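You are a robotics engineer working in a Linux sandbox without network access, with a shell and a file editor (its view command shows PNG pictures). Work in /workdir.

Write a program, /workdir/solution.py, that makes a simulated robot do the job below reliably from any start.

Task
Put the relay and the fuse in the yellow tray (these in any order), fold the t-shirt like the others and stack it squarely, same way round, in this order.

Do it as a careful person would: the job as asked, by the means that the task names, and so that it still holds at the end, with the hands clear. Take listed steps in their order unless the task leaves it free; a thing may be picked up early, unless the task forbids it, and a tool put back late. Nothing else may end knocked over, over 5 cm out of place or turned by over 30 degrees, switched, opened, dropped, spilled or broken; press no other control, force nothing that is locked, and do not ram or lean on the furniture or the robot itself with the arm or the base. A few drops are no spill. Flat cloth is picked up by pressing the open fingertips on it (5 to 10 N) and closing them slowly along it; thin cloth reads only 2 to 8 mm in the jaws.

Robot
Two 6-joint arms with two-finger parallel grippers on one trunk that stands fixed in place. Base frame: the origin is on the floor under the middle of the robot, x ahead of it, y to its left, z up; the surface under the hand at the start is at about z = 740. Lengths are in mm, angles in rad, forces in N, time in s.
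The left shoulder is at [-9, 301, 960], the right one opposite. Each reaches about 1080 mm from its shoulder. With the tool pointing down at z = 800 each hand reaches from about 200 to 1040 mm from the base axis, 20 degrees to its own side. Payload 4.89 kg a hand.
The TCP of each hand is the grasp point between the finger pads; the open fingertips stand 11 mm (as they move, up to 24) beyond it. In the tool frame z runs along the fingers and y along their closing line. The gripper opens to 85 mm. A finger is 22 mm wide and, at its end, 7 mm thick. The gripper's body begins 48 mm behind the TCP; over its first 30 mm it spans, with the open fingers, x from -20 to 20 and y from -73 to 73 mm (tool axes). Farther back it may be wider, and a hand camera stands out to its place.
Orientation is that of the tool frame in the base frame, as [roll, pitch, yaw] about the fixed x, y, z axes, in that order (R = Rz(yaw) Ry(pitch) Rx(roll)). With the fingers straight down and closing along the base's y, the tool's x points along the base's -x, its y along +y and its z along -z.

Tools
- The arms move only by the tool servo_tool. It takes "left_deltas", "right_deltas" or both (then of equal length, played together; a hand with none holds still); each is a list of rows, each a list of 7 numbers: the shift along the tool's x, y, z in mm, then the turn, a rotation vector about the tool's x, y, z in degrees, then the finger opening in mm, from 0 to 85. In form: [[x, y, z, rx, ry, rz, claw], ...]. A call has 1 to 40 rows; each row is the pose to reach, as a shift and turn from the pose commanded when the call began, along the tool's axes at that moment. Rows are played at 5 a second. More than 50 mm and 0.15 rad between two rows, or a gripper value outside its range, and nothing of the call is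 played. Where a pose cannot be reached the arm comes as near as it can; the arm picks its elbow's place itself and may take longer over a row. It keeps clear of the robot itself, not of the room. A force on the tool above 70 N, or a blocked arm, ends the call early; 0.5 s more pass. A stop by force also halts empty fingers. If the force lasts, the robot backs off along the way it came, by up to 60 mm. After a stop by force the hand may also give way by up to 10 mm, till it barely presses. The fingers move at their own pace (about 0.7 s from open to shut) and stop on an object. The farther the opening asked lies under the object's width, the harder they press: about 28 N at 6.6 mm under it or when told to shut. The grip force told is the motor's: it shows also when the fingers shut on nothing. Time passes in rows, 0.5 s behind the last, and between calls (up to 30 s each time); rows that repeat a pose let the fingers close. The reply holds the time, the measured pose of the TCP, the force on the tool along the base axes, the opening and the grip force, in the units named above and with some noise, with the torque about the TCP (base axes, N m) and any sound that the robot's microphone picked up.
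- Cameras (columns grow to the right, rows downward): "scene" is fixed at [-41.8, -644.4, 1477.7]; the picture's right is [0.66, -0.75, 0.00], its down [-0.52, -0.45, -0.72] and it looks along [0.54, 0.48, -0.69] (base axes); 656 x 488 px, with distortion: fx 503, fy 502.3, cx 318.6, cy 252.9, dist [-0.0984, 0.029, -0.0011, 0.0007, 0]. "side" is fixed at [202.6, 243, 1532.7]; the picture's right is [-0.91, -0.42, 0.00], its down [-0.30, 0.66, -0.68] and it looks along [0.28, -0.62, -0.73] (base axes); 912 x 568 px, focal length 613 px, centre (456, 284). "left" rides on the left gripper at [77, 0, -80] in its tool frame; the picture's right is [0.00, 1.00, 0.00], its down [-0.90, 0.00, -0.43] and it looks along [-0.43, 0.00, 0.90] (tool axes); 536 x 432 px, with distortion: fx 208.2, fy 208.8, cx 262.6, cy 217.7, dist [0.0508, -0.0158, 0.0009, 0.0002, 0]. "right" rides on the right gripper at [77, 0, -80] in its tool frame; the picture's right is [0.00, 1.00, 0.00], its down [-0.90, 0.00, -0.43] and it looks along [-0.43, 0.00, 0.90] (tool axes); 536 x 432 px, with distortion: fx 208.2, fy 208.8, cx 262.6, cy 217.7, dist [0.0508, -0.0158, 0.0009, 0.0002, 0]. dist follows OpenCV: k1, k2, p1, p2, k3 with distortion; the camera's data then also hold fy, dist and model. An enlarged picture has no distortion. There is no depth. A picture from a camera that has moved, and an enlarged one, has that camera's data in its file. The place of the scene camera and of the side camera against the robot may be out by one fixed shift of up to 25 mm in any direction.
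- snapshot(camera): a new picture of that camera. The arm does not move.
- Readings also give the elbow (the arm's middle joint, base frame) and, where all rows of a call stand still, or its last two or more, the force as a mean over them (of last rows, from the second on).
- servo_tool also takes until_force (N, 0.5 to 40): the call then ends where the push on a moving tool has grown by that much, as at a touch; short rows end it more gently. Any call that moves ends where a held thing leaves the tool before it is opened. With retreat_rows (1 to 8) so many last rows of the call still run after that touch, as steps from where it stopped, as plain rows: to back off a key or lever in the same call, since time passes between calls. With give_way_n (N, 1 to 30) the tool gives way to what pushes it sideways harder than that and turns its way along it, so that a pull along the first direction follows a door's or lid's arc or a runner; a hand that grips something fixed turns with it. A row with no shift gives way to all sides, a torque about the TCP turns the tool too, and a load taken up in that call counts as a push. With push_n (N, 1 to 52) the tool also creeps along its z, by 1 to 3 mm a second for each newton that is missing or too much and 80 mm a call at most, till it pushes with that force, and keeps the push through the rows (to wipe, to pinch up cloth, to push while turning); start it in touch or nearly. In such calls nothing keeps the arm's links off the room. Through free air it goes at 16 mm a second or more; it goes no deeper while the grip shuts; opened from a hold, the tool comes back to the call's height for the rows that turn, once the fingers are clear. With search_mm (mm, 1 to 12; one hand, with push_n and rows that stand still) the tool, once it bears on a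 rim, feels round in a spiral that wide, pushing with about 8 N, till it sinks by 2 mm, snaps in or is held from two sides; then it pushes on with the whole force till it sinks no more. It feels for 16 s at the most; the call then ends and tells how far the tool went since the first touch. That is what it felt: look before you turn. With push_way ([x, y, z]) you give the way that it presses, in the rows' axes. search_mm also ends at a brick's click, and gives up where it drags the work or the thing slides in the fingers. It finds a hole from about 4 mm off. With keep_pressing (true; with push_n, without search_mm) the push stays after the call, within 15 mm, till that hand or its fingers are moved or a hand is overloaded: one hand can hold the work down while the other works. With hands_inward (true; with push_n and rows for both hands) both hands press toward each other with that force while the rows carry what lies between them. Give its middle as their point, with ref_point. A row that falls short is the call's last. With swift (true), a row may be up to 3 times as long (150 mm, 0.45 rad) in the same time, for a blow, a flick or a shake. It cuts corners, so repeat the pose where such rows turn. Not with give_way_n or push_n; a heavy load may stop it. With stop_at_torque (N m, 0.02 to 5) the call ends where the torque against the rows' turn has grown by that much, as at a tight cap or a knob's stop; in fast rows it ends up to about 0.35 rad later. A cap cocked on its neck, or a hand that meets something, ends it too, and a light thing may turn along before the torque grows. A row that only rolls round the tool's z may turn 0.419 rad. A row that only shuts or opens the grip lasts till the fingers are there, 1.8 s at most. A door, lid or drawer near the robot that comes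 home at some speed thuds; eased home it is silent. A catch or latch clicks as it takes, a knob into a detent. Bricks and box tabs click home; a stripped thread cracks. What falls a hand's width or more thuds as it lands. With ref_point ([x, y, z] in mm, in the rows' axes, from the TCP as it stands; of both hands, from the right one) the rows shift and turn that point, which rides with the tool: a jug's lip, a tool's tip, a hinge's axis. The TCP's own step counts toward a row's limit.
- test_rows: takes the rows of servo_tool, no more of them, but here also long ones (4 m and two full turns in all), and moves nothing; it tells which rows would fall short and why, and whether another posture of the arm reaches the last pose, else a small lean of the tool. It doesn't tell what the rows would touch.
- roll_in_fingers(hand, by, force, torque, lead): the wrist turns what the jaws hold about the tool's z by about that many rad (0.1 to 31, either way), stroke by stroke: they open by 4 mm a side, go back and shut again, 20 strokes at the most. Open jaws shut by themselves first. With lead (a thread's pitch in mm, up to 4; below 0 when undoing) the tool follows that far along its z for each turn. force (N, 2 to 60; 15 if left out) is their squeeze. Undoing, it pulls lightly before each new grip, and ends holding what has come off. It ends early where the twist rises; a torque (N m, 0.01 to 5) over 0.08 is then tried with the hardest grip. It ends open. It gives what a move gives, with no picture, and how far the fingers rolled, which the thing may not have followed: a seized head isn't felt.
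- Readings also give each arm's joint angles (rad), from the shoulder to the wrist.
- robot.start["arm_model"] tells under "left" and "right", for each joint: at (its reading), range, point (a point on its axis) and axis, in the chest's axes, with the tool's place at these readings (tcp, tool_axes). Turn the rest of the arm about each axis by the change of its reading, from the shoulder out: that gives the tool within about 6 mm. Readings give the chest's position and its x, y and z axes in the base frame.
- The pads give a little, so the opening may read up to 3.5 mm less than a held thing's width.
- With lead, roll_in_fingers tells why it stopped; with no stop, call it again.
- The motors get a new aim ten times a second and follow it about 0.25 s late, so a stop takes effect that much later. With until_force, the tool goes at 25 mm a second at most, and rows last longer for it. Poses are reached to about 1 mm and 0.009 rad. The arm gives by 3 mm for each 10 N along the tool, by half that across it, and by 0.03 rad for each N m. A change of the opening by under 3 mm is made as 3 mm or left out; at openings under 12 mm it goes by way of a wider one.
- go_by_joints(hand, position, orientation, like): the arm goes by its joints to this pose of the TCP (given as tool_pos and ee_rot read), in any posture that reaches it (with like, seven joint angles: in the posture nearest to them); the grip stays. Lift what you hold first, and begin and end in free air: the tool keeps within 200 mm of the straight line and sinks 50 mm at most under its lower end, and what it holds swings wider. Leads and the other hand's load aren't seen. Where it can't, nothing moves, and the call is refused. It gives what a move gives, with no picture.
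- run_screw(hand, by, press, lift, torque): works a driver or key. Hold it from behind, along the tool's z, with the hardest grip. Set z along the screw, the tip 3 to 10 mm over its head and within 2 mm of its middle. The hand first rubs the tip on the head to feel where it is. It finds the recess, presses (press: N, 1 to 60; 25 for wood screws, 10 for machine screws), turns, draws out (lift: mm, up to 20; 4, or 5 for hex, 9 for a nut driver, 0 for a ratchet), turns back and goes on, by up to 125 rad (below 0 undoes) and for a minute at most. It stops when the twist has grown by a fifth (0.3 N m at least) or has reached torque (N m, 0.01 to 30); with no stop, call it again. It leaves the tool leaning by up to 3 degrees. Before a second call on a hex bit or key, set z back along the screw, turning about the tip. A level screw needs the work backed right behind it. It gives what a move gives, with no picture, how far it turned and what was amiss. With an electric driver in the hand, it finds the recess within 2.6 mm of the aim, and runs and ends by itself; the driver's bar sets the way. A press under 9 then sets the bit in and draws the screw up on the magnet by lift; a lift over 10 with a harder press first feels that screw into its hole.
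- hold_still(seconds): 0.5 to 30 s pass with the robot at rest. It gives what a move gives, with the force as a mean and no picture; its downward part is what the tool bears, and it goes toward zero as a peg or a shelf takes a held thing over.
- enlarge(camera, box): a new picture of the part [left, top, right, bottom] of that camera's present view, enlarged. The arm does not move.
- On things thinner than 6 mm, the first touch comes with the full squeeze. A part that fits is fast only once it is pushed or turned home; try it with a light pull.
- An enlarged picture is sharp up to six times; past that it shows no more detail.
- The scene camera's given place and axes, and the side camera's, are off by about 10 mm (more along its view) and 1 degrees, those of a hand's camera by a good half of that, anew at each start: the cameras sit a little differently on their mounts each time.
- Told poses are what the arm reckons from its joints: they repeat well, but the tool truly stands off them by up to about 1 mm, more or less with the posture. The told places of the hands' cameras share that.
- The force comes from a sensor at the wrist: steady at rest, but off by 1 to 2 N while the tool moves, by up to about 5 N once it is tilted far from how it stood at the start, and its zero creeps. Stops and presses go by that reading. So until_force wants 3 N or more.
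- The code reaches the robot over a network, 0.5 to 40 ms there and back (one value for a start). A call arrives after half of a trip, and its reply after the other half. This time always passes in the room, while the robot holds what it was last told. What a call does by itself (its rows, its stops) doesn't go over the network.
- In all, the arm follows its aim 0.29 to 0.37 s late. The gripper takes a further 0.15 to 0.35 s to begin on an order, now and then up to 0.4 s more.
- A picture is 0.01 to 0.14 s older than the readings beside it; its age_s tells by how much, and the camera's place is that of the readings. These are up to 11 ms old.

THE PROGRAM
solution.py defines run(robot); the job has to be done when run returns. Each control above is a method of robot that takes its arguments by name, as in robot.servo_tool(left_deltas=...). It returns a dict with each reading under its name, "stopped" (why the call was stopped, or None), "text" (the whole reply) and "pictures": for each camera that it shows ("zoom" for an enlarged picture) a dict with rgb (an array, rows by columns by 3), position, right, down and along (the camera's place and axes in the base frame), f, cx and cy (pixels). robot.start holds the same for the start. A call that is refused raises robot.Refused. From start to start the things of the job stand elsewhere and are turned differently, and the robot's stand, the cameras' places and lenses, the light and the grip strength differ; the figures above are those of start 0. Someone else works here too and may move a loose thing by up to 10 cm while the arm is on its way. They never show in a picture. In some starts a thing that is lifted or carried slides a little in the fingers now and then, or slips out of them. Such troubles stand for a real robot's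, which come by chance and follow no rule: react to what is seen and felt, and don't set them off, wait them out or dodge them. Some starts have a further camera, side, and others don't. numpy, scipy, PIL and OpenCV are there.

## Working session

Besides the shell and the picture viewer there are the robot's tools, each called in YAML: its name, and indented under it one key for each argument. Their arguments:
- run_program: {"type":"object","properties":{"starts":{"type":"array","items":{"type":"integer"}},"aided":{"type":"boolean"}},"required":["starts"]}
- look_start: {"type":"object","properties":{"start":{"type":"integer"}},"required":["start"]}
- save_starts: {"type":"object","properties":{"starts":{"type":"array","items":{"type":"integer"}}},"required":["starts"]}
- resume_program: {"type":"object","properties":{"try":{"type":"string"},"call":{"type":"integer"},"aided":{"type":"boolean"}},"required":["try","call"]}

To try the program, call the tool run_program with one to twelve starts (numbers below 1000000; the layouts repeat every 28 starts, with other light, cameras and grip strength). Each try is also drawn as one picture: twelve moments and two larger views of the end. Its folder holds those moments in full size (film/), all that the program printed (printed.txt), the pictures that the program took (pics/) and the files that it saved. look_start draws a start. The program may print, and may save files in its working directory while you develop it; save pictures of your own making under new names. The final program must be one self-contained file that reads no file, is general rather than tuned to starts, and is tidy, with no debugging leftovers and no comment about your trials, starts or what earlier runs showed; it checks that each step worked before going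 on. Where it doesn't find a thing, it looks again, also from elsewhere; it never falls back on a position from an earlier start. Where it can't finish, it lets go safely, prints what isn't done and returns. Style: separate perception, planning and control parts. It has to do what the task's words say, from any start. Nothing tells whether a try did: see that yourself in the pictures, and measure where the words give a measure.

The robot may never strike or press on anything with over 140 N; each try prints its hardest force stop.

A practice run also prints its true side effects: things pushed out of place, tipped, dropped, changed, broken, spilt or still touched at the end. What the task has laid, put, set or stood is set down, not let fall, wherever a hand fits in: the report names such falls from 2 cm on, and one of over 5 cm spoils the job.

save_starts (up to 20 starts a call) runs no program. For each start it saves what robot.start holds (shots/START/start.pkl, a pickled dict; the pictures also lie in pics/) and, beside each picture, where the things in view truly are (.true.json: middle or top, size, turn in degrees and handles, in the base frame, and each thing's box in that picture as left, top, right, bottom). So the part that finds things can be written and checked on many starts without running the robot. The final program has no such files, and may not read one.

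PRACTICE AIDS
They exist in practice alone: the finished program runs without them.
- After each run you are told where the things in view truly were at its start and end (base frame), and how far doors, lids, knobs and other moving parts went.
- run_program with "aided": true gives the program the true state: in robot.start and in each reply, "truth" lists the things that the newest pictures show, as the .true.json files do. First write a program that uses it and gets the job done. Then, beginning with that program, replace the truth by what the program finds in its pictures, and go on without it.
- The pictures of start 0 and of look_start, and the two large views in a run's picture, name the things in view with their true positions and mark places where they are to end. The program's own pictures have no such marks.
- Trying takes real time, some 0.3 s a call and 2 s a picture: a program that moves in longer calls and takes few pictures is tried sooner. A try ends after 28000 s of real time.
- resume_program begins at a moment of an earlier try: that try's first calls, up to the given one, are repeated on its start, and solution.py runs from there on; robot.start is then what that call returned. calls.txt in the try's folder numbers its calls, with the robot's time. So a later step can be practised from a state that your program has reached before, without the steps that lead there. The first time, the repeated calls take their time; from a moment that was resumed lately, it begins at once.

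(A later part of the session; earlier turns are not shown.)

```bash
cd /workdir/sim; cat lab.py tx.py; cat cloth.py
```

```text
"""cloth-level experiments with ideal pinches"""
import os; os.environ['OPENBLAS_NUM_THREADS']='1'
import numpy as np, cv2, world, cloth as C, multiprocessing as mp
from world import V, Rz, norm, Z
cv2.setNumThreads(1)
class Lab(world.World):
    def __init__(s, **k):
        super().__init__(6, None, heap=-1, **k); s.pile=[450,-680,0]; C.box(1,(450,-680,729),(372,286,100),0,12,k.get('mu',.6)*1.2); s.held={}; s.fr=[]
        for h in s.h.values(): h.p=V(300,np.sign(h.p[1])*700,1300)
        for t in s.things.values(): t['p'][:2]=s.tray[:2]
    def meshes(s,skip=None):
        h,s.h=s.h,{}; M=super().meshes(); s.h=h; return M
    def grab(s,n,xy,r=17,top=None):
        x=s.c.x; d=norm(x[:,:2]-xy,axis=1); i=np.where(d<max(r,d.min()+6))[0]
        c=V(*xy,x[i,2].min()); s.held[n]=dict(i=i,off=x[i]-c,p=c,yaw=0)
    def drop(s,*ns):
        for n in ns or list(s.held): del s.held[n]
    def step(s,goal={}):
        k=0
        for n,h in s.held.items():
            p,yaw=goal.get(n,(h['p'],h['yaw'])); a=h['off']@Rz(h['yaw']).T+h['p']; b=h['off']@Rz(yaw).T+p
            for j,i in enumerate(h['i']): C.AI[k]=(i,(i+1)%s.c.n,(i+2)%s.c.n); C.AB[k,:3]=1,0,0; C.AP[k,:3]=a[j]-C.ORIGIN; C.AV[k,:3]=(b[j]-a[j])/.02; k+=1
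            h['p'],h['yaw']=p,yaw
        C.N[C.NA]=k; C.N[C.NS]=0; C.step20ms()
    def rest(s,t=.6):
        for _ in range(int(t/.02)): s.step()
    def go(s,speed=200,**ways):
        W={n:np.array([[*s.held[n]['p'],s.held[n]['yaw']]]+[[*w,s.held[n]['yaw']][:4] for w in ws],float) for n,ws in ways.items()}
        L=np.r_[0,np.cumsum(np.max([norm(np.diff(w[:,:3],axis=0),axis=1) for w in W.values()],0)+1e-3)]; m=int((L[-1]/speed+.4)/.02); t=(np.arange(m)+.5)*.02; pace=np.minimum(1,np.minimum(t,t[::-1])/.4)
        for u in np.cumsum(pace)/pace.sum()*L[-1]:
            g={n:np.array([np.interp(u,L,c) for c in w.T]) for n,w in W.items()}; s.step({n:(v[:3],v[3]) for n,v in g.items()})
    def shot(s,tag='',side=False):
        c=s.c.x.mean(0); c[2]=760
        im=s.view(c+V(-330,-420,330),c+V(0,0,20),380,300,260) if side else s.view(c+V(-1,0,900),c,430,300,260,V(1,0,0))
        cv2.putText(im,tag,(3,12),0,.4,(0,0,0),1); s.fr.append(im)
    def packet(s,cen,yaw,up=True,half=140,chest=366):
        u,v=s.c.uv.T; z=-s.c.lay*1.4
        def fold(a,z,at,r):
            t=(a-at+r)/r; rr=r-z; th=np.clip(t,0,np.pi)
            return np.where(t<0,a,at-r+rr*np.sin(th)-np.maximum(t-np.pi,0)*r),np.where(t<0,z,r-rr*np.cos(th))
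        u1,z1=fold(u,z,half,4); u2,z2=fold(-u,z,half,7); u=np.where(u>0,u1,-u2); z=np.where(s.c.uv[:,0]>0,z1,z2)
        L=s.c.pat['length']; v,z=fold(L-v,z,chest,20); v=chest/2-v
        p=np.c_[v,u,z] if not up else np.c_[v,-u,43-z]
        s.c.set(p@Rz(yaw).T+V(*cen,745)); s.rest(1.2)
    def mat(s,u,v): return s.c.x[s.c.near((u,v))]
    def corner(s,dx,dy,yaw=0):
        x=s.c.x; return x[np.argmax(x[:,:2]@(Rz(yaw)@V(dx,dy,0))[:2]),:2]
def _one(a):
    f,k=a; s=Lab(**k); f(s); s.rest(); v=s.verdict(); s.shot(f.__name__); s.shot(str(v['edges']),True); return s.fr,f"{f.__name__} {k} {[(a,v[a]) for a in ('edges','top','fill','front','neck')]}"
def main(fs,ks,out='/workdir/view/a.jpg'):
    with mp.Pool(2,maxtasksperchild=1) as p: R=p.map(_one,[(f,k) for f in fs for k in ks],1)
    n=max(len(r[0]) for r in R); cv2.imwrite(out,np.vstack([np.hstack(r[0]+[r[0][0]*0]*(n-len(r[0]))) for r in R])[...,::-1]); [print(r[1]) for r in R]
from lab import *
import sys
Y=-200
def arc(p,q,h,z1=752):
    return [(*(p+(q-p)*(1-np.cos(a))/2),744+h*np.sin(a)+(z1-744)*a/np.pi) for a in np.linspace(0,np.pi,9)[1:]]
def carry(s,p,q,k=.7): s.grab('r',p); s.go(260,r=arc(p,q,k*norm(p-q)/2)); s.drop(); s.rest(.3)
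def outer(s,a0,a1,g,x0):
    x=s.c.x; m=(x[:,0]>x0+a0)&(x[:,0]<x0+a1); return x[m][np.argmax(g*x[m,1]),:2]
def shoulders(s,b=132,a=38):
    s.c.flat((210,Y),0,True); s.rest(.2); s.grab('l',V(870-a,Y+b)); s.grab('r',V(870-a,Y-b))
    go=lambda sp,W: s.go(sp,l=[(x,Y+b,z) for x,z in W],r=[(x,Y-b,z) for x,z in W])
    go(450,[(800,1100),(840,1420)]); s.rest(.6); s.shot('',1); go(380,[(720,1290),(280,800),(215,756)]); s.drop(); s.rest(.4); s.shot(); return 215-a
def hem(s,c=25,x1=1060):
    s.c.flat((420,Y),0,True); s.rest(.2); b=222; s.grab('l',V(420+c,Y+b)); s.grab('r',V(420+c,Y-b))
    go=lambda sp,W: s.go(sp,l=[(x,Y+b,z) for x,z in W],r=[(x,Y-b,z) for x,z in W])
    go(450,[(470,1100),(270,1400)]); s.rest(.6); s.shot('',1); go(380,[(400,1270),(800,830),(870,756)]); s.drop(); s.rest(.4); s.shot(); return 870+c-660
def flaps(s,x0,parts):
    for g in (1,-1):
        for a0,a1,f in parts:
            x=s.c.x; 
            if a1>600: m=x[:,0]>x0+a0; p=x[m][np.argmax(g*x[m,1]+x[m,0]),:2]-V(20,g*15)
            else: p=outer(s,a0,a1,g,x0)-V(0,g*15)
            if g*(p[1]-Y)>f+5: carry(s,p,V(p[0],Y+g*2*f-(p[1]-Y)))
    s.shot()
def cross(s,x0,b=118,a=38):
    s.grab('l',V(x0+a,Y+b)); s.grab('r',V(x0+a,Y-b)); R=372-a; F=x0+60
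    go=lambda sp,W: s.go(sp,l=[(x,Y+b,z) for x,z in W],r=[(x,Y-b,z) for x,z in W])
    go(260,[(x0+a+30,850),(F,744+R)]); s.shot('',1); go(260,[(F+R*np.sin(t),760+(R-16)*np.cos(t)*(1-.2*np.sin(2*t))) for t in np.linspace(0,np.pi/2,8)[1:]]); s.drop(); s.rest(.4); s.pile=[F+186,Y,0]
def A(s): x0=shoulders(s); flaps(s,x0,[(560,700,130)]); cross(s,x0)
def B(s): x0=shoulders(s); flaps(s,x0,[(200,380,138),(560,700,130)]); cross(s,x0)
def H(s): x0=hem(s); flaps(s,x0,[(0,330,140),(560,700,130)]); cross(s,x0)
if __name__=='__main__': main([globals()[n] for n in sys.argv[1].split(',')],[dict(Lg=L,h=20.) for L in eval(sys.argv[2])])
import numpy as np
from jit import Jit
J = Jit(); MV, MT, MC = 3000, 6000, 60000
P = J.array('P', 'v', MV); Q = J.array('Q', 'v', MV); U = J.array('U', 'v', MV); FB = J.array('FB', 'v', MV); RP = J.array('RP', 'v', MV)
E = J.array('E', 'i', 3 * MT, 2); EL = J.array('EL', 'f', 3 * MT, 3)
BI = J.array('BI', 'i', 3 * MT, 4); BK = J.array('BK', 'v', 3 * MT)
T = J.array('T', 'i', MT, 3); CI = J.array('CI', 'i', MC, 4); CS = J.array('CS', 'f', MC)
HEAD = J.array('HEAD', 'i', 32768); NXT = J.array('NXT', 'i', MV); CELL = J.array('CELL', 'i', MV)
SP = J.array('SP', 'v', 64); SV = J.array('SV', 'v', 64); SR = J.array('SR', 'f', 64); SI = J.array('SI', 'i', 4000, 4); SB = J.array('SB', 'v', 4000)
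AI = J.array('AI', 'i', 200, 3); AB = J.array('AB', 'v', 200); AP = J.array('AP', 'v', 200); AV = J.array('AV', 'v', 200); AF = J.array('AF', 'v', 200)
BX = J.array('BX', 'v', 6, 5); BT = J.array('BT', 'i', 6); NEAR = J.array('NEAR', 'i', MV)
N = J.array('N', 'i', 16); F = J.array('F', 'f', 16)
DT = 0.0004
J.const.update(NV=0, NE=1, NB=2, NT=3, NC=4, NS=5, NSC=6, NA=7, NBX=8, DT=DT, H=2.6, MUC=0, DRAG=1, TAU=2, VMAX=3, QD=4)
NV, NE, NB, NT, NC, NS, NSC, NA, NBX = range(9); MUC, DRAG, TAU, VMAX, QD = range(5)
@J.macro
def key(i, j, k): return (i & 31) + ((j & 31) << 5) + ((k & 31) << 10)
@J.kernel
def broad():
    vm = 0.0
    for i in range(N[NV]): HEAD[CELL[i]] = -1
    for i in range(N[NV]):
        p = P[i] * 0.03125
        k = key(int(X(p)), int(Y(p)), int(Z(p)))
        CELL[i] = k; NXT[i] = HEAD[k]; HEAD[k] = i
        vm = max(vm, dot(U[i], U[i]))
    F[VMAX] = sqrt(vm)
    mg = (min(sqrt(vm), 1500.0) * 0.004 + 4.0) * vec(1, 1, 1)
    n = 0; m = 0
    for t in range(N[NT]):
        a = T[t, 0]; b = T[t, 1]; c = T[t, 2]
        pa = P[a]; pb = P[b]; pc = P[c]
        lo = min(min(pa, pb), pc) - mg; hi = max(max(pa, pb), pc) + mg
        e1 = pb - pa; e2 = pc - pa; nn = cross(e1, e2); ia = rcp(dot(nn, nn) + 0.001); nu = nn * sqrt(ia)
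        g1 = cross(e2, nn) * ia; g2 = cross(nn, e1) * ia; ut = (U[a] + U[b] + U[c]) * 0.3333
        for i in range(int(X(lo) * 0.03125), int(X(hi) * 0.03125) + 1):
            for j in range(int(Y(lo) * 0.03125), int(Y(hi) * 0.03125) + 1):
                for k in range(int(Z(lo) * 0.03125), int(Z(hi) * 0.03125) + 1):
                    w = HEAD[key(i, j, k)]
                    while w >= 0:
                        v = w; w = NXT[w]
                        p = P[v]; o = max(lo - p, p - hi) ; o = max(o, 0.0)
                        if dot(o, o) > 0.0 or v == a or v == b or v == c: continue
                        r = p - pa; d = dot(r, nu); ur = U[v] - ut
                        if abs(d) > H + 1.0 + abs(dot(ur, nu)) * 0.006: continue
                        b1 = dot(r, g1); b2 = dot(r, g2)
                        if min(min(b1, b2), 1.0 - b1 - b2) < -0.06 - sqrt(dot(ur, ur)) * 0.0002: continue
                        if n < 59000:
                            CI[n, 0] = v; CI[n, 1] = a; CI[n, 2] = b; CI[n, 3] = c
                            CS[n] = 1.0
                            if d < 0.0: CS[n] = -1.0
                            n += 1
        for s in range(N[NS]):
            r = SP[s] - pa; rr = SR[s] + 45.0
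            if dot(r, r) > rr * rr: continue
            b1 = dot(r, g1); b2 = dot(r, g2); b0 = 1.0 - b1 - b2
            if b1 < 0.0: b1 = 0.0; b2 = min(max(dot(r, e2) / dot(e2, e2), 0.0), 1.0)
            elif b2 < 0.0: b2 = 0.0; b1 = min(max(dot(r, e1) / dot(e1, e1), 0.0), 1.0)
            elif b0 < 0.0:
                o = e2 - e1; b2 = min(max(dot(r - e1, o) / dot(o, o), 0.0), 1.0); b1 = 1.0 - b2
            o = r - e1 * b1 - e2 * b2; rr = SR[s] + 4.0
            if dot(o, o) < rr * rr and m < 3990 and NEAR[a] + NEAR[b] + NEAR[c] == 0:
                SI[m, 0] = s; SI[m, 1] = a; SI[m, 2] = b; SI[m, 3] = c
                SB[m] = vec(1, 0, 0) * (1.0 - b1 - b2) + vec(0, 1, 0) * b1 + vec(0, 0, 1) * b2; m += 1
    N[NC] = n; N[NSC] = m
@J.kernel
def forces():
    tau = F[TAU]
    for i in range(N[NV]):
        RP[i] = P[i] + U[i] * tau
        FB[i] = vec(0, 0, -9810) - U[i] * F[DRAG]
    for i in range(N[NB]):
        a = BI[i, 0]; b = BI[i, 1]; c = BI[i, 2]; d = BI[i, 3]; k = BK[i]
        pa = RP[a]; cv = (RP[b] - pa) * Y(k) + (RP[c] - pa) * Z(k) + (RP[d] - pa) * W(k)
        FB[a] -= cv * X(k); FB[b] -= cv * Y(k); FB[c] -= cv * Z(k); FB[d] -= cv * W(k)
@J.kernel
def sub():
    for i in range(N[NV]):
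        p = P[i]; Q[i] = p; P[i] = p + (U[i] + FB[i] * DT) * DT
    for i in range(N[NS]): SP[i] += SV[i] * DT
    for i in range(N[NE]):
        a = E[i, 0]; b = E[i, 1]; pa = P[a]; pb = P[b]; d = pb - pa
        s = 1.0 - EL[i, 0] / sqrt(dot(d, d) + 0.0001)
        d = d * (max(s, 0.0) * EL[i, 1] + min(s, 0.0) * EL[i, 2]); P[a] = pa + d; P[b] = pb - d
    for i in range(N[NA]):
        a = AI[i, 0]; b = AI[i, 1]; c = AI[i, 2]; w = AB[i]; AP[i] += AV[i] * DT
        d = (AP[i] - P[a] * X(w) - P[b] * Y(w) - P[c] * Z(w)) * 0.5 / dot(w, w)
        P[a] += d * X(w); P[b] += d * Y(w); P[c] += d * Z(w); AF[i] += d
    for i in range(N[NSC]):
        k = SI[i, 0]; a = SI[i, 1]; b = SI[i, 2]; c = SI[i, 3]; w = SB[i]
        p = P[a] * X(w) + P[b] * Y(w) + P[c] * Z(w); d = p - SP[k]; l = sqrt(dot(d, d) + 0.0001); pen = min(SR[k] - l, 0.3)
        if pen <= 0.0: continue
        n = d / l; r = p - Q[a] * X(w) - Q[b] * Y(w) - Q[c] * Z(w) - SV[k] * DT; r -= n * dot(r, n)
        d = (n * pen - r * min(1.0, 0.4 * pen * rsqrt(dot(r, r) + 1e-12))) * 0.5 / dot(w, w)
        P[a] += d * X(w); P[b] += d * Y(w); P[c] += d * Z(w)
    mu = F[MUC]
    for i in range(N[NC]):
        v = CI[i, 0]; a = CI[i, 1]; b = CI[i, 2]; c = CI[i, 3]
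        pa = P[a]; pb = P[b]; pc = P[c]; p = P[v]; e1 = pb - pa; e2 = pc - pa; nn = cross(e1, e2); il = rsqrt(dot(nn, nn) + 0.001)
        r = p - pa; n = nn * il * CS[i]; pen = H - dot(r, n)
        if pen <= 0.0: continue
        il = il * il; b1 = dot(r, cross(e2, nn)) * il; b2 = dot(r, cross(nn, e1)) * il; b0 = 1.0 - b1 - b2
        if min(min(b0, b1), b2) < -0.03: continue
        pen = min(pen, 0.05)
        r = p - Q[v] - (pa - Q[a]) * b0 - (pb - Q[b]) * b1 - (pc - Q[c]) * b2; r -= n * dot(r, n)
        d = (n * pen - r * min(1.0, mu * pen * rsqrt(dot(r, r) + 1e-14))) * rcp(1.0 + b0 * b0 + b1 * b1 + b2 * b2)
        P[v] = p + d; P[a] = pa - d * b0; P[b] = pb - d * b1; P[c] = pc - d * b2
    for k in range(N[NBX]):
        cen = BX[k, 0]; ax = BX[k, 1]; ay = BX[k, 2]; hs = BX[k, 3]; rad = X(BX[k, 4]); mu = Y(BX[k, 4]); top = Z(cen) + Z(hs) + rad
        for i in range(N[NV]):
            p = P[i]
            if Z(p) > top: continue
            r = p - cen; x = dot(r, ax); y = dot(r, ay)
            d = r - ax * min(max(x, -X(hs)), X(hs)) - ay * min(max(y, -Y(hs)), Y(hs)) - vec(0, 0, 1) * min(max(Z(r), -Z(hs)), Z(hs))
            l = sqrt(dot(d, d) + 1e-12); pen = rad - l
            if pen <= 0.0: continue
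            n = d / l; r = p - Q[i]; r -= n * dot(r, n); BT[k] += 1
            P[i] = p + n * pen - r * min(1.0, mu * pen * rsqrt(dot(r, r) + 1e-14))
    for i in range(N[NV]): U[i] = (P[i] - Q[i]) * (1.0 / DT)
@J.kernel
def step20ms():
    for i in range(5):
        broad()
        for j in range(5):
            forces()
            for k in range(2): sub()
ORIGIN = np.array([600., -250., 740.])
PATTERN = dict(w=238., length=660., shoulder=590., pit=380., tip=(371., 489.), low=(286., 363.), neck=85., drop=(85., 22.))
def pattern(h=25., w=230., length=600., shoulder=570., pit=385., tip=None, low=None, neck=85., drop=(75., 20.)):
    """two panels sewn along sides, sleeves and shoulders; returns uv, layer(+1 front,-1 back,0 seam), tris, tri layer"""
    nu = 2 * round(w / h); n1 = round(pit / h); n2 = round((shoulder - pit) / h); ns = max(2, round((tip[0] - w) / h * 1.1))
    ids = {}; uv = []; lay = []; tris = []; tl = []; quads = []
    us = np.linspace(-w, w, nu + 1); neck = abs(us[np.argmin(abs(us - neck))])
    for L in (1, -1):
        def vid(i, j):
            a = abs(i - nu // 2) - nu // 2; sg = np.sign(i - nu // 2); t = (j - n1) / n2
            if a <= 0:
                u = us[i]; top = length - (abs(u) - neck) / (w - neck) * (length - shoulder) if abs(u) >= neck else length - drop[L < 0] * np.sqrt(1 - (u / neck) ** 2) ** 1.3
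                p = (u, j / n1 * pit if j <= n1 else pit + t * (top - pit)); seam = (a == 0 and j <= n1) or (j == n1 + n2 and abs(u) >= neck - 1e-6)
            else:
                q = (1 - a / ns) * np.array([w, pit + t * (shoulder - pit)]) + a / ns * ((1 - t) * np.array(low) + t * np.array(tip)); p = (sg * q[0], q[1]); seam = j in (n1, n1 + n2)
            k = (i, j, 0 if seam else L)
            if k not in ids: ids[k] = len(uv); uv.append(p); lay.append(k[2])
            return ids[k]
        for i in range(-ns, nu + ns):
            for j in range(0 if 0 <= i < nu else n1, n1 + n2):
                a, b, c, d = vid(i, j), vid(i + 1, j), vid(i + 1, j + 1), vid(i, j + 1); quads.append((a, b, c, d))
                tt = [(a, b, c), (a, c, d)] if (i + j) % 2 else [(a, b, d), (b, c, d)]
                if any(all(lay[x] == 0 for x in t) for t in tt): tt = [(a, b, d), (b, c, d)] if (i + j) % 2 else [(a, b, c), (a, c, d)]
                tris += tt; tl += [L, L]
    return np.array(uv), np.array(lay), np.array(tris), np.array(tl), np.array(quads)
class Cloth:
    def __init__(s, Lg=22., shear=.05, comp=.1, mu_c=.5, drag=.7, tau=.0015, h=25., pat=None):
        s.pat = pat or PATTERN
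        s.uv, s.lay, s.tri, s.tl, quads = pattern(h, **s.pat); n = s.n = len(s.uv); uv = s.uv
        side = {tuple(sorted((q[i], q[(i + 1) % 4]))) for q in quads for i in range(4)}
        em = {}
        for t, L in zip(s.tri, s.tl):
            for i in range(3): em.setdefault(tuple(sorted((t[i], t[(i + 1) % 3]))), []).append((t[(i + 2) % 3], L))
        ed = list(em); np.random.RandomState(0).shuffle(ed); e = np.array(ed); st = np.array([k in side for k in ed])
        E[:len(e)] = e; EL[:len(e), 0] = np.linalg.norm(uv[e[:, 0]] - uv[e[:, 1]], axis=1); EL[:len(e), 1] = np.where(st, .5, .5 * shear); EL[:len(e), 2] = np.where(st, .5 * comp, .5 * min(comp, shear))
        cr = lambda a, b: abs(a[0] * b[1] - a[1] * b[0]); cot = lambda a, b: a @ b / cr(a, b)
        area = sum(cr(uv[t[1]] - uv[t[0]], uv[t[2]] - uv[t[0]]) / 2 for t in s.tri); nb = 0
        for (a, b) in ed:
            o = em[a, b]
            if len(o) != 2 or o[0][1] != o[1][1]: continue
            c, d = o[0][0], o[1][0]; e0 = uv[b] - uv[a]; e1, e2, e3, e4 = uv[c] - uv[a], uv[d] - uv[a], uv[c] - uv[b], uv[d] - uv[b]
            c1, c2, c3, c4 = cot(e0, e1), cot(e0, e2), cot(-e0, e3), cot(-e0, e4); A = (cr(e0, e1) + cr(e0, e2)) / 2
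            BI[nb] = a, b, c, d; BK[nb] = np.array([c3 + c4, c1 + c2, -c1 - c3, -c2 - c4]) * np.sqrt(9810 * Lg ** 3 / (area / n) / A); BK[nb] *= min(1, 290 / np.linalg.norm(BK[nb])); nb += 1
        T[:len(s.tri)] = s.tri; N[:] = 0; N[NV], N[NE], N[NB], N[NT] = n, len(e), nb, len(s.tri); HEAD[:] = -1; CELL[:] = 0; NEAR[:] = 0
        F[MUC], F[DRAG], F[TAU] = mu_c, drag, tau; U[:] = 0; P[:] = 0
        near = lambda p, L=None: int(np.argmin(np.linalg.norm(uv - p, axis=1) + (0 if L is None else 1e3 * (s.lay != L))))
        w, tip = s.pat['w'], s.pat['tip']; s.near = near
        s.corners = [near((-w, 0)), near((w, 0)), near((-tip[0], tip[1])), near(tip)]; s.neck = near((0, 2000), -1); s.neck = near((0, s.pat['length']), -1)
    @property
    def x(s): return P[:s.n, :3] + ORIGIN
    def set(s, x): P[:s.n, :3] = x - ORIGIN; U[:] = 0
    def flat(s, hem, yaw, up=True):
        a = np.radians(yaw); v = np.array([np.cos(a), np.sin(a), 0]); sg = 1 if up else -1; u = sg * np.array([v[1], -v[0], 0])
        s.set(np.array([*hem, 743.5]) + s.uv[:, :1] * u + s.uv[:, 1:] * v + np.outer(s.lay * sg * 1.4, [0, 0, 1]))
def box(k, cen, size, yaw, rad, mu):
    a = np.radians(yaw); BX[k] = 0; BX[k, 0, :3] = np.array(cen) - ORIGIN; BX[k, 1, :2] = np.cos(a), np.sin(a); BX[k, 2, :2] = -np.sin(a), np.cos(a)
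    BX[k, 3, :3] = np.array(size) / 2 - rad; BX[k, 4, :2] = rad + 1.3, mu; N[NBX] = max(N[NBX], k + 1)
RV = J.array('RV', 'v', 12000); RA = J.array('RA', 'v', 12000); RB = J.array('RB', 'v', 12000); RT = J.array('RT', 'i', 20000, 3); RN = J.array('RN', 'i', 4)
ZB = J.array('ZB', 'f', 600000); IA = J.array('IA', 'v', 600000); IB = J.array('IB', 'v', 600000)
@J.kernel
def raster():
    w = RN[1]
    for t in range(RN[0]):
        a = RT[t, 0]; b = RT[t, 1]; c = RT[t, 2]; pa = RV[a]; pb = RV[b]; pc = RV[c]
        lo = min(min(pa, pb), pc); hi = max(max(pa, pb), pc); e1 = pb - pa; e2 = pc - pa; det = X(e1) * Y(e2) - X(e2) * Y(e1)
        if Z(lo) <= 0.0 or abs(det) < 1e-6: continue
        det = 1.0 / det
        for y in range(max(int(Y(lo)), 0), min(int(Y(hi)) + 1, RN[2])):
            for x in range(max(int(X(lo)), 0), min(int(X(hi)) + 1, w)):
                dx = x - X(pa); dy = y - Y(pa); b1 = (dx * Y(e2) - dy * X(e2)) * det; b2 = (dy * X(e1) - dx * Y(e1)) * det; b0 = 1.0 - b1 - b2
                if min(min(b0, b1), b2) < -1e-4: continue
                b0 *= Z(pa); b1 *= Z(pb); b2 *= Z(pc); z = b0 + b1 + b2; k = y * w + x
                if z > ZB[k]:
                    ZB[k] = z; IA[k] = (RA[a] * b0 + RA[b] * b1 + RA[c] * b2) / z; IB[k] = (RB[a] * b0 + RB[b] * b1 + RB[c] * b2) / z
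```

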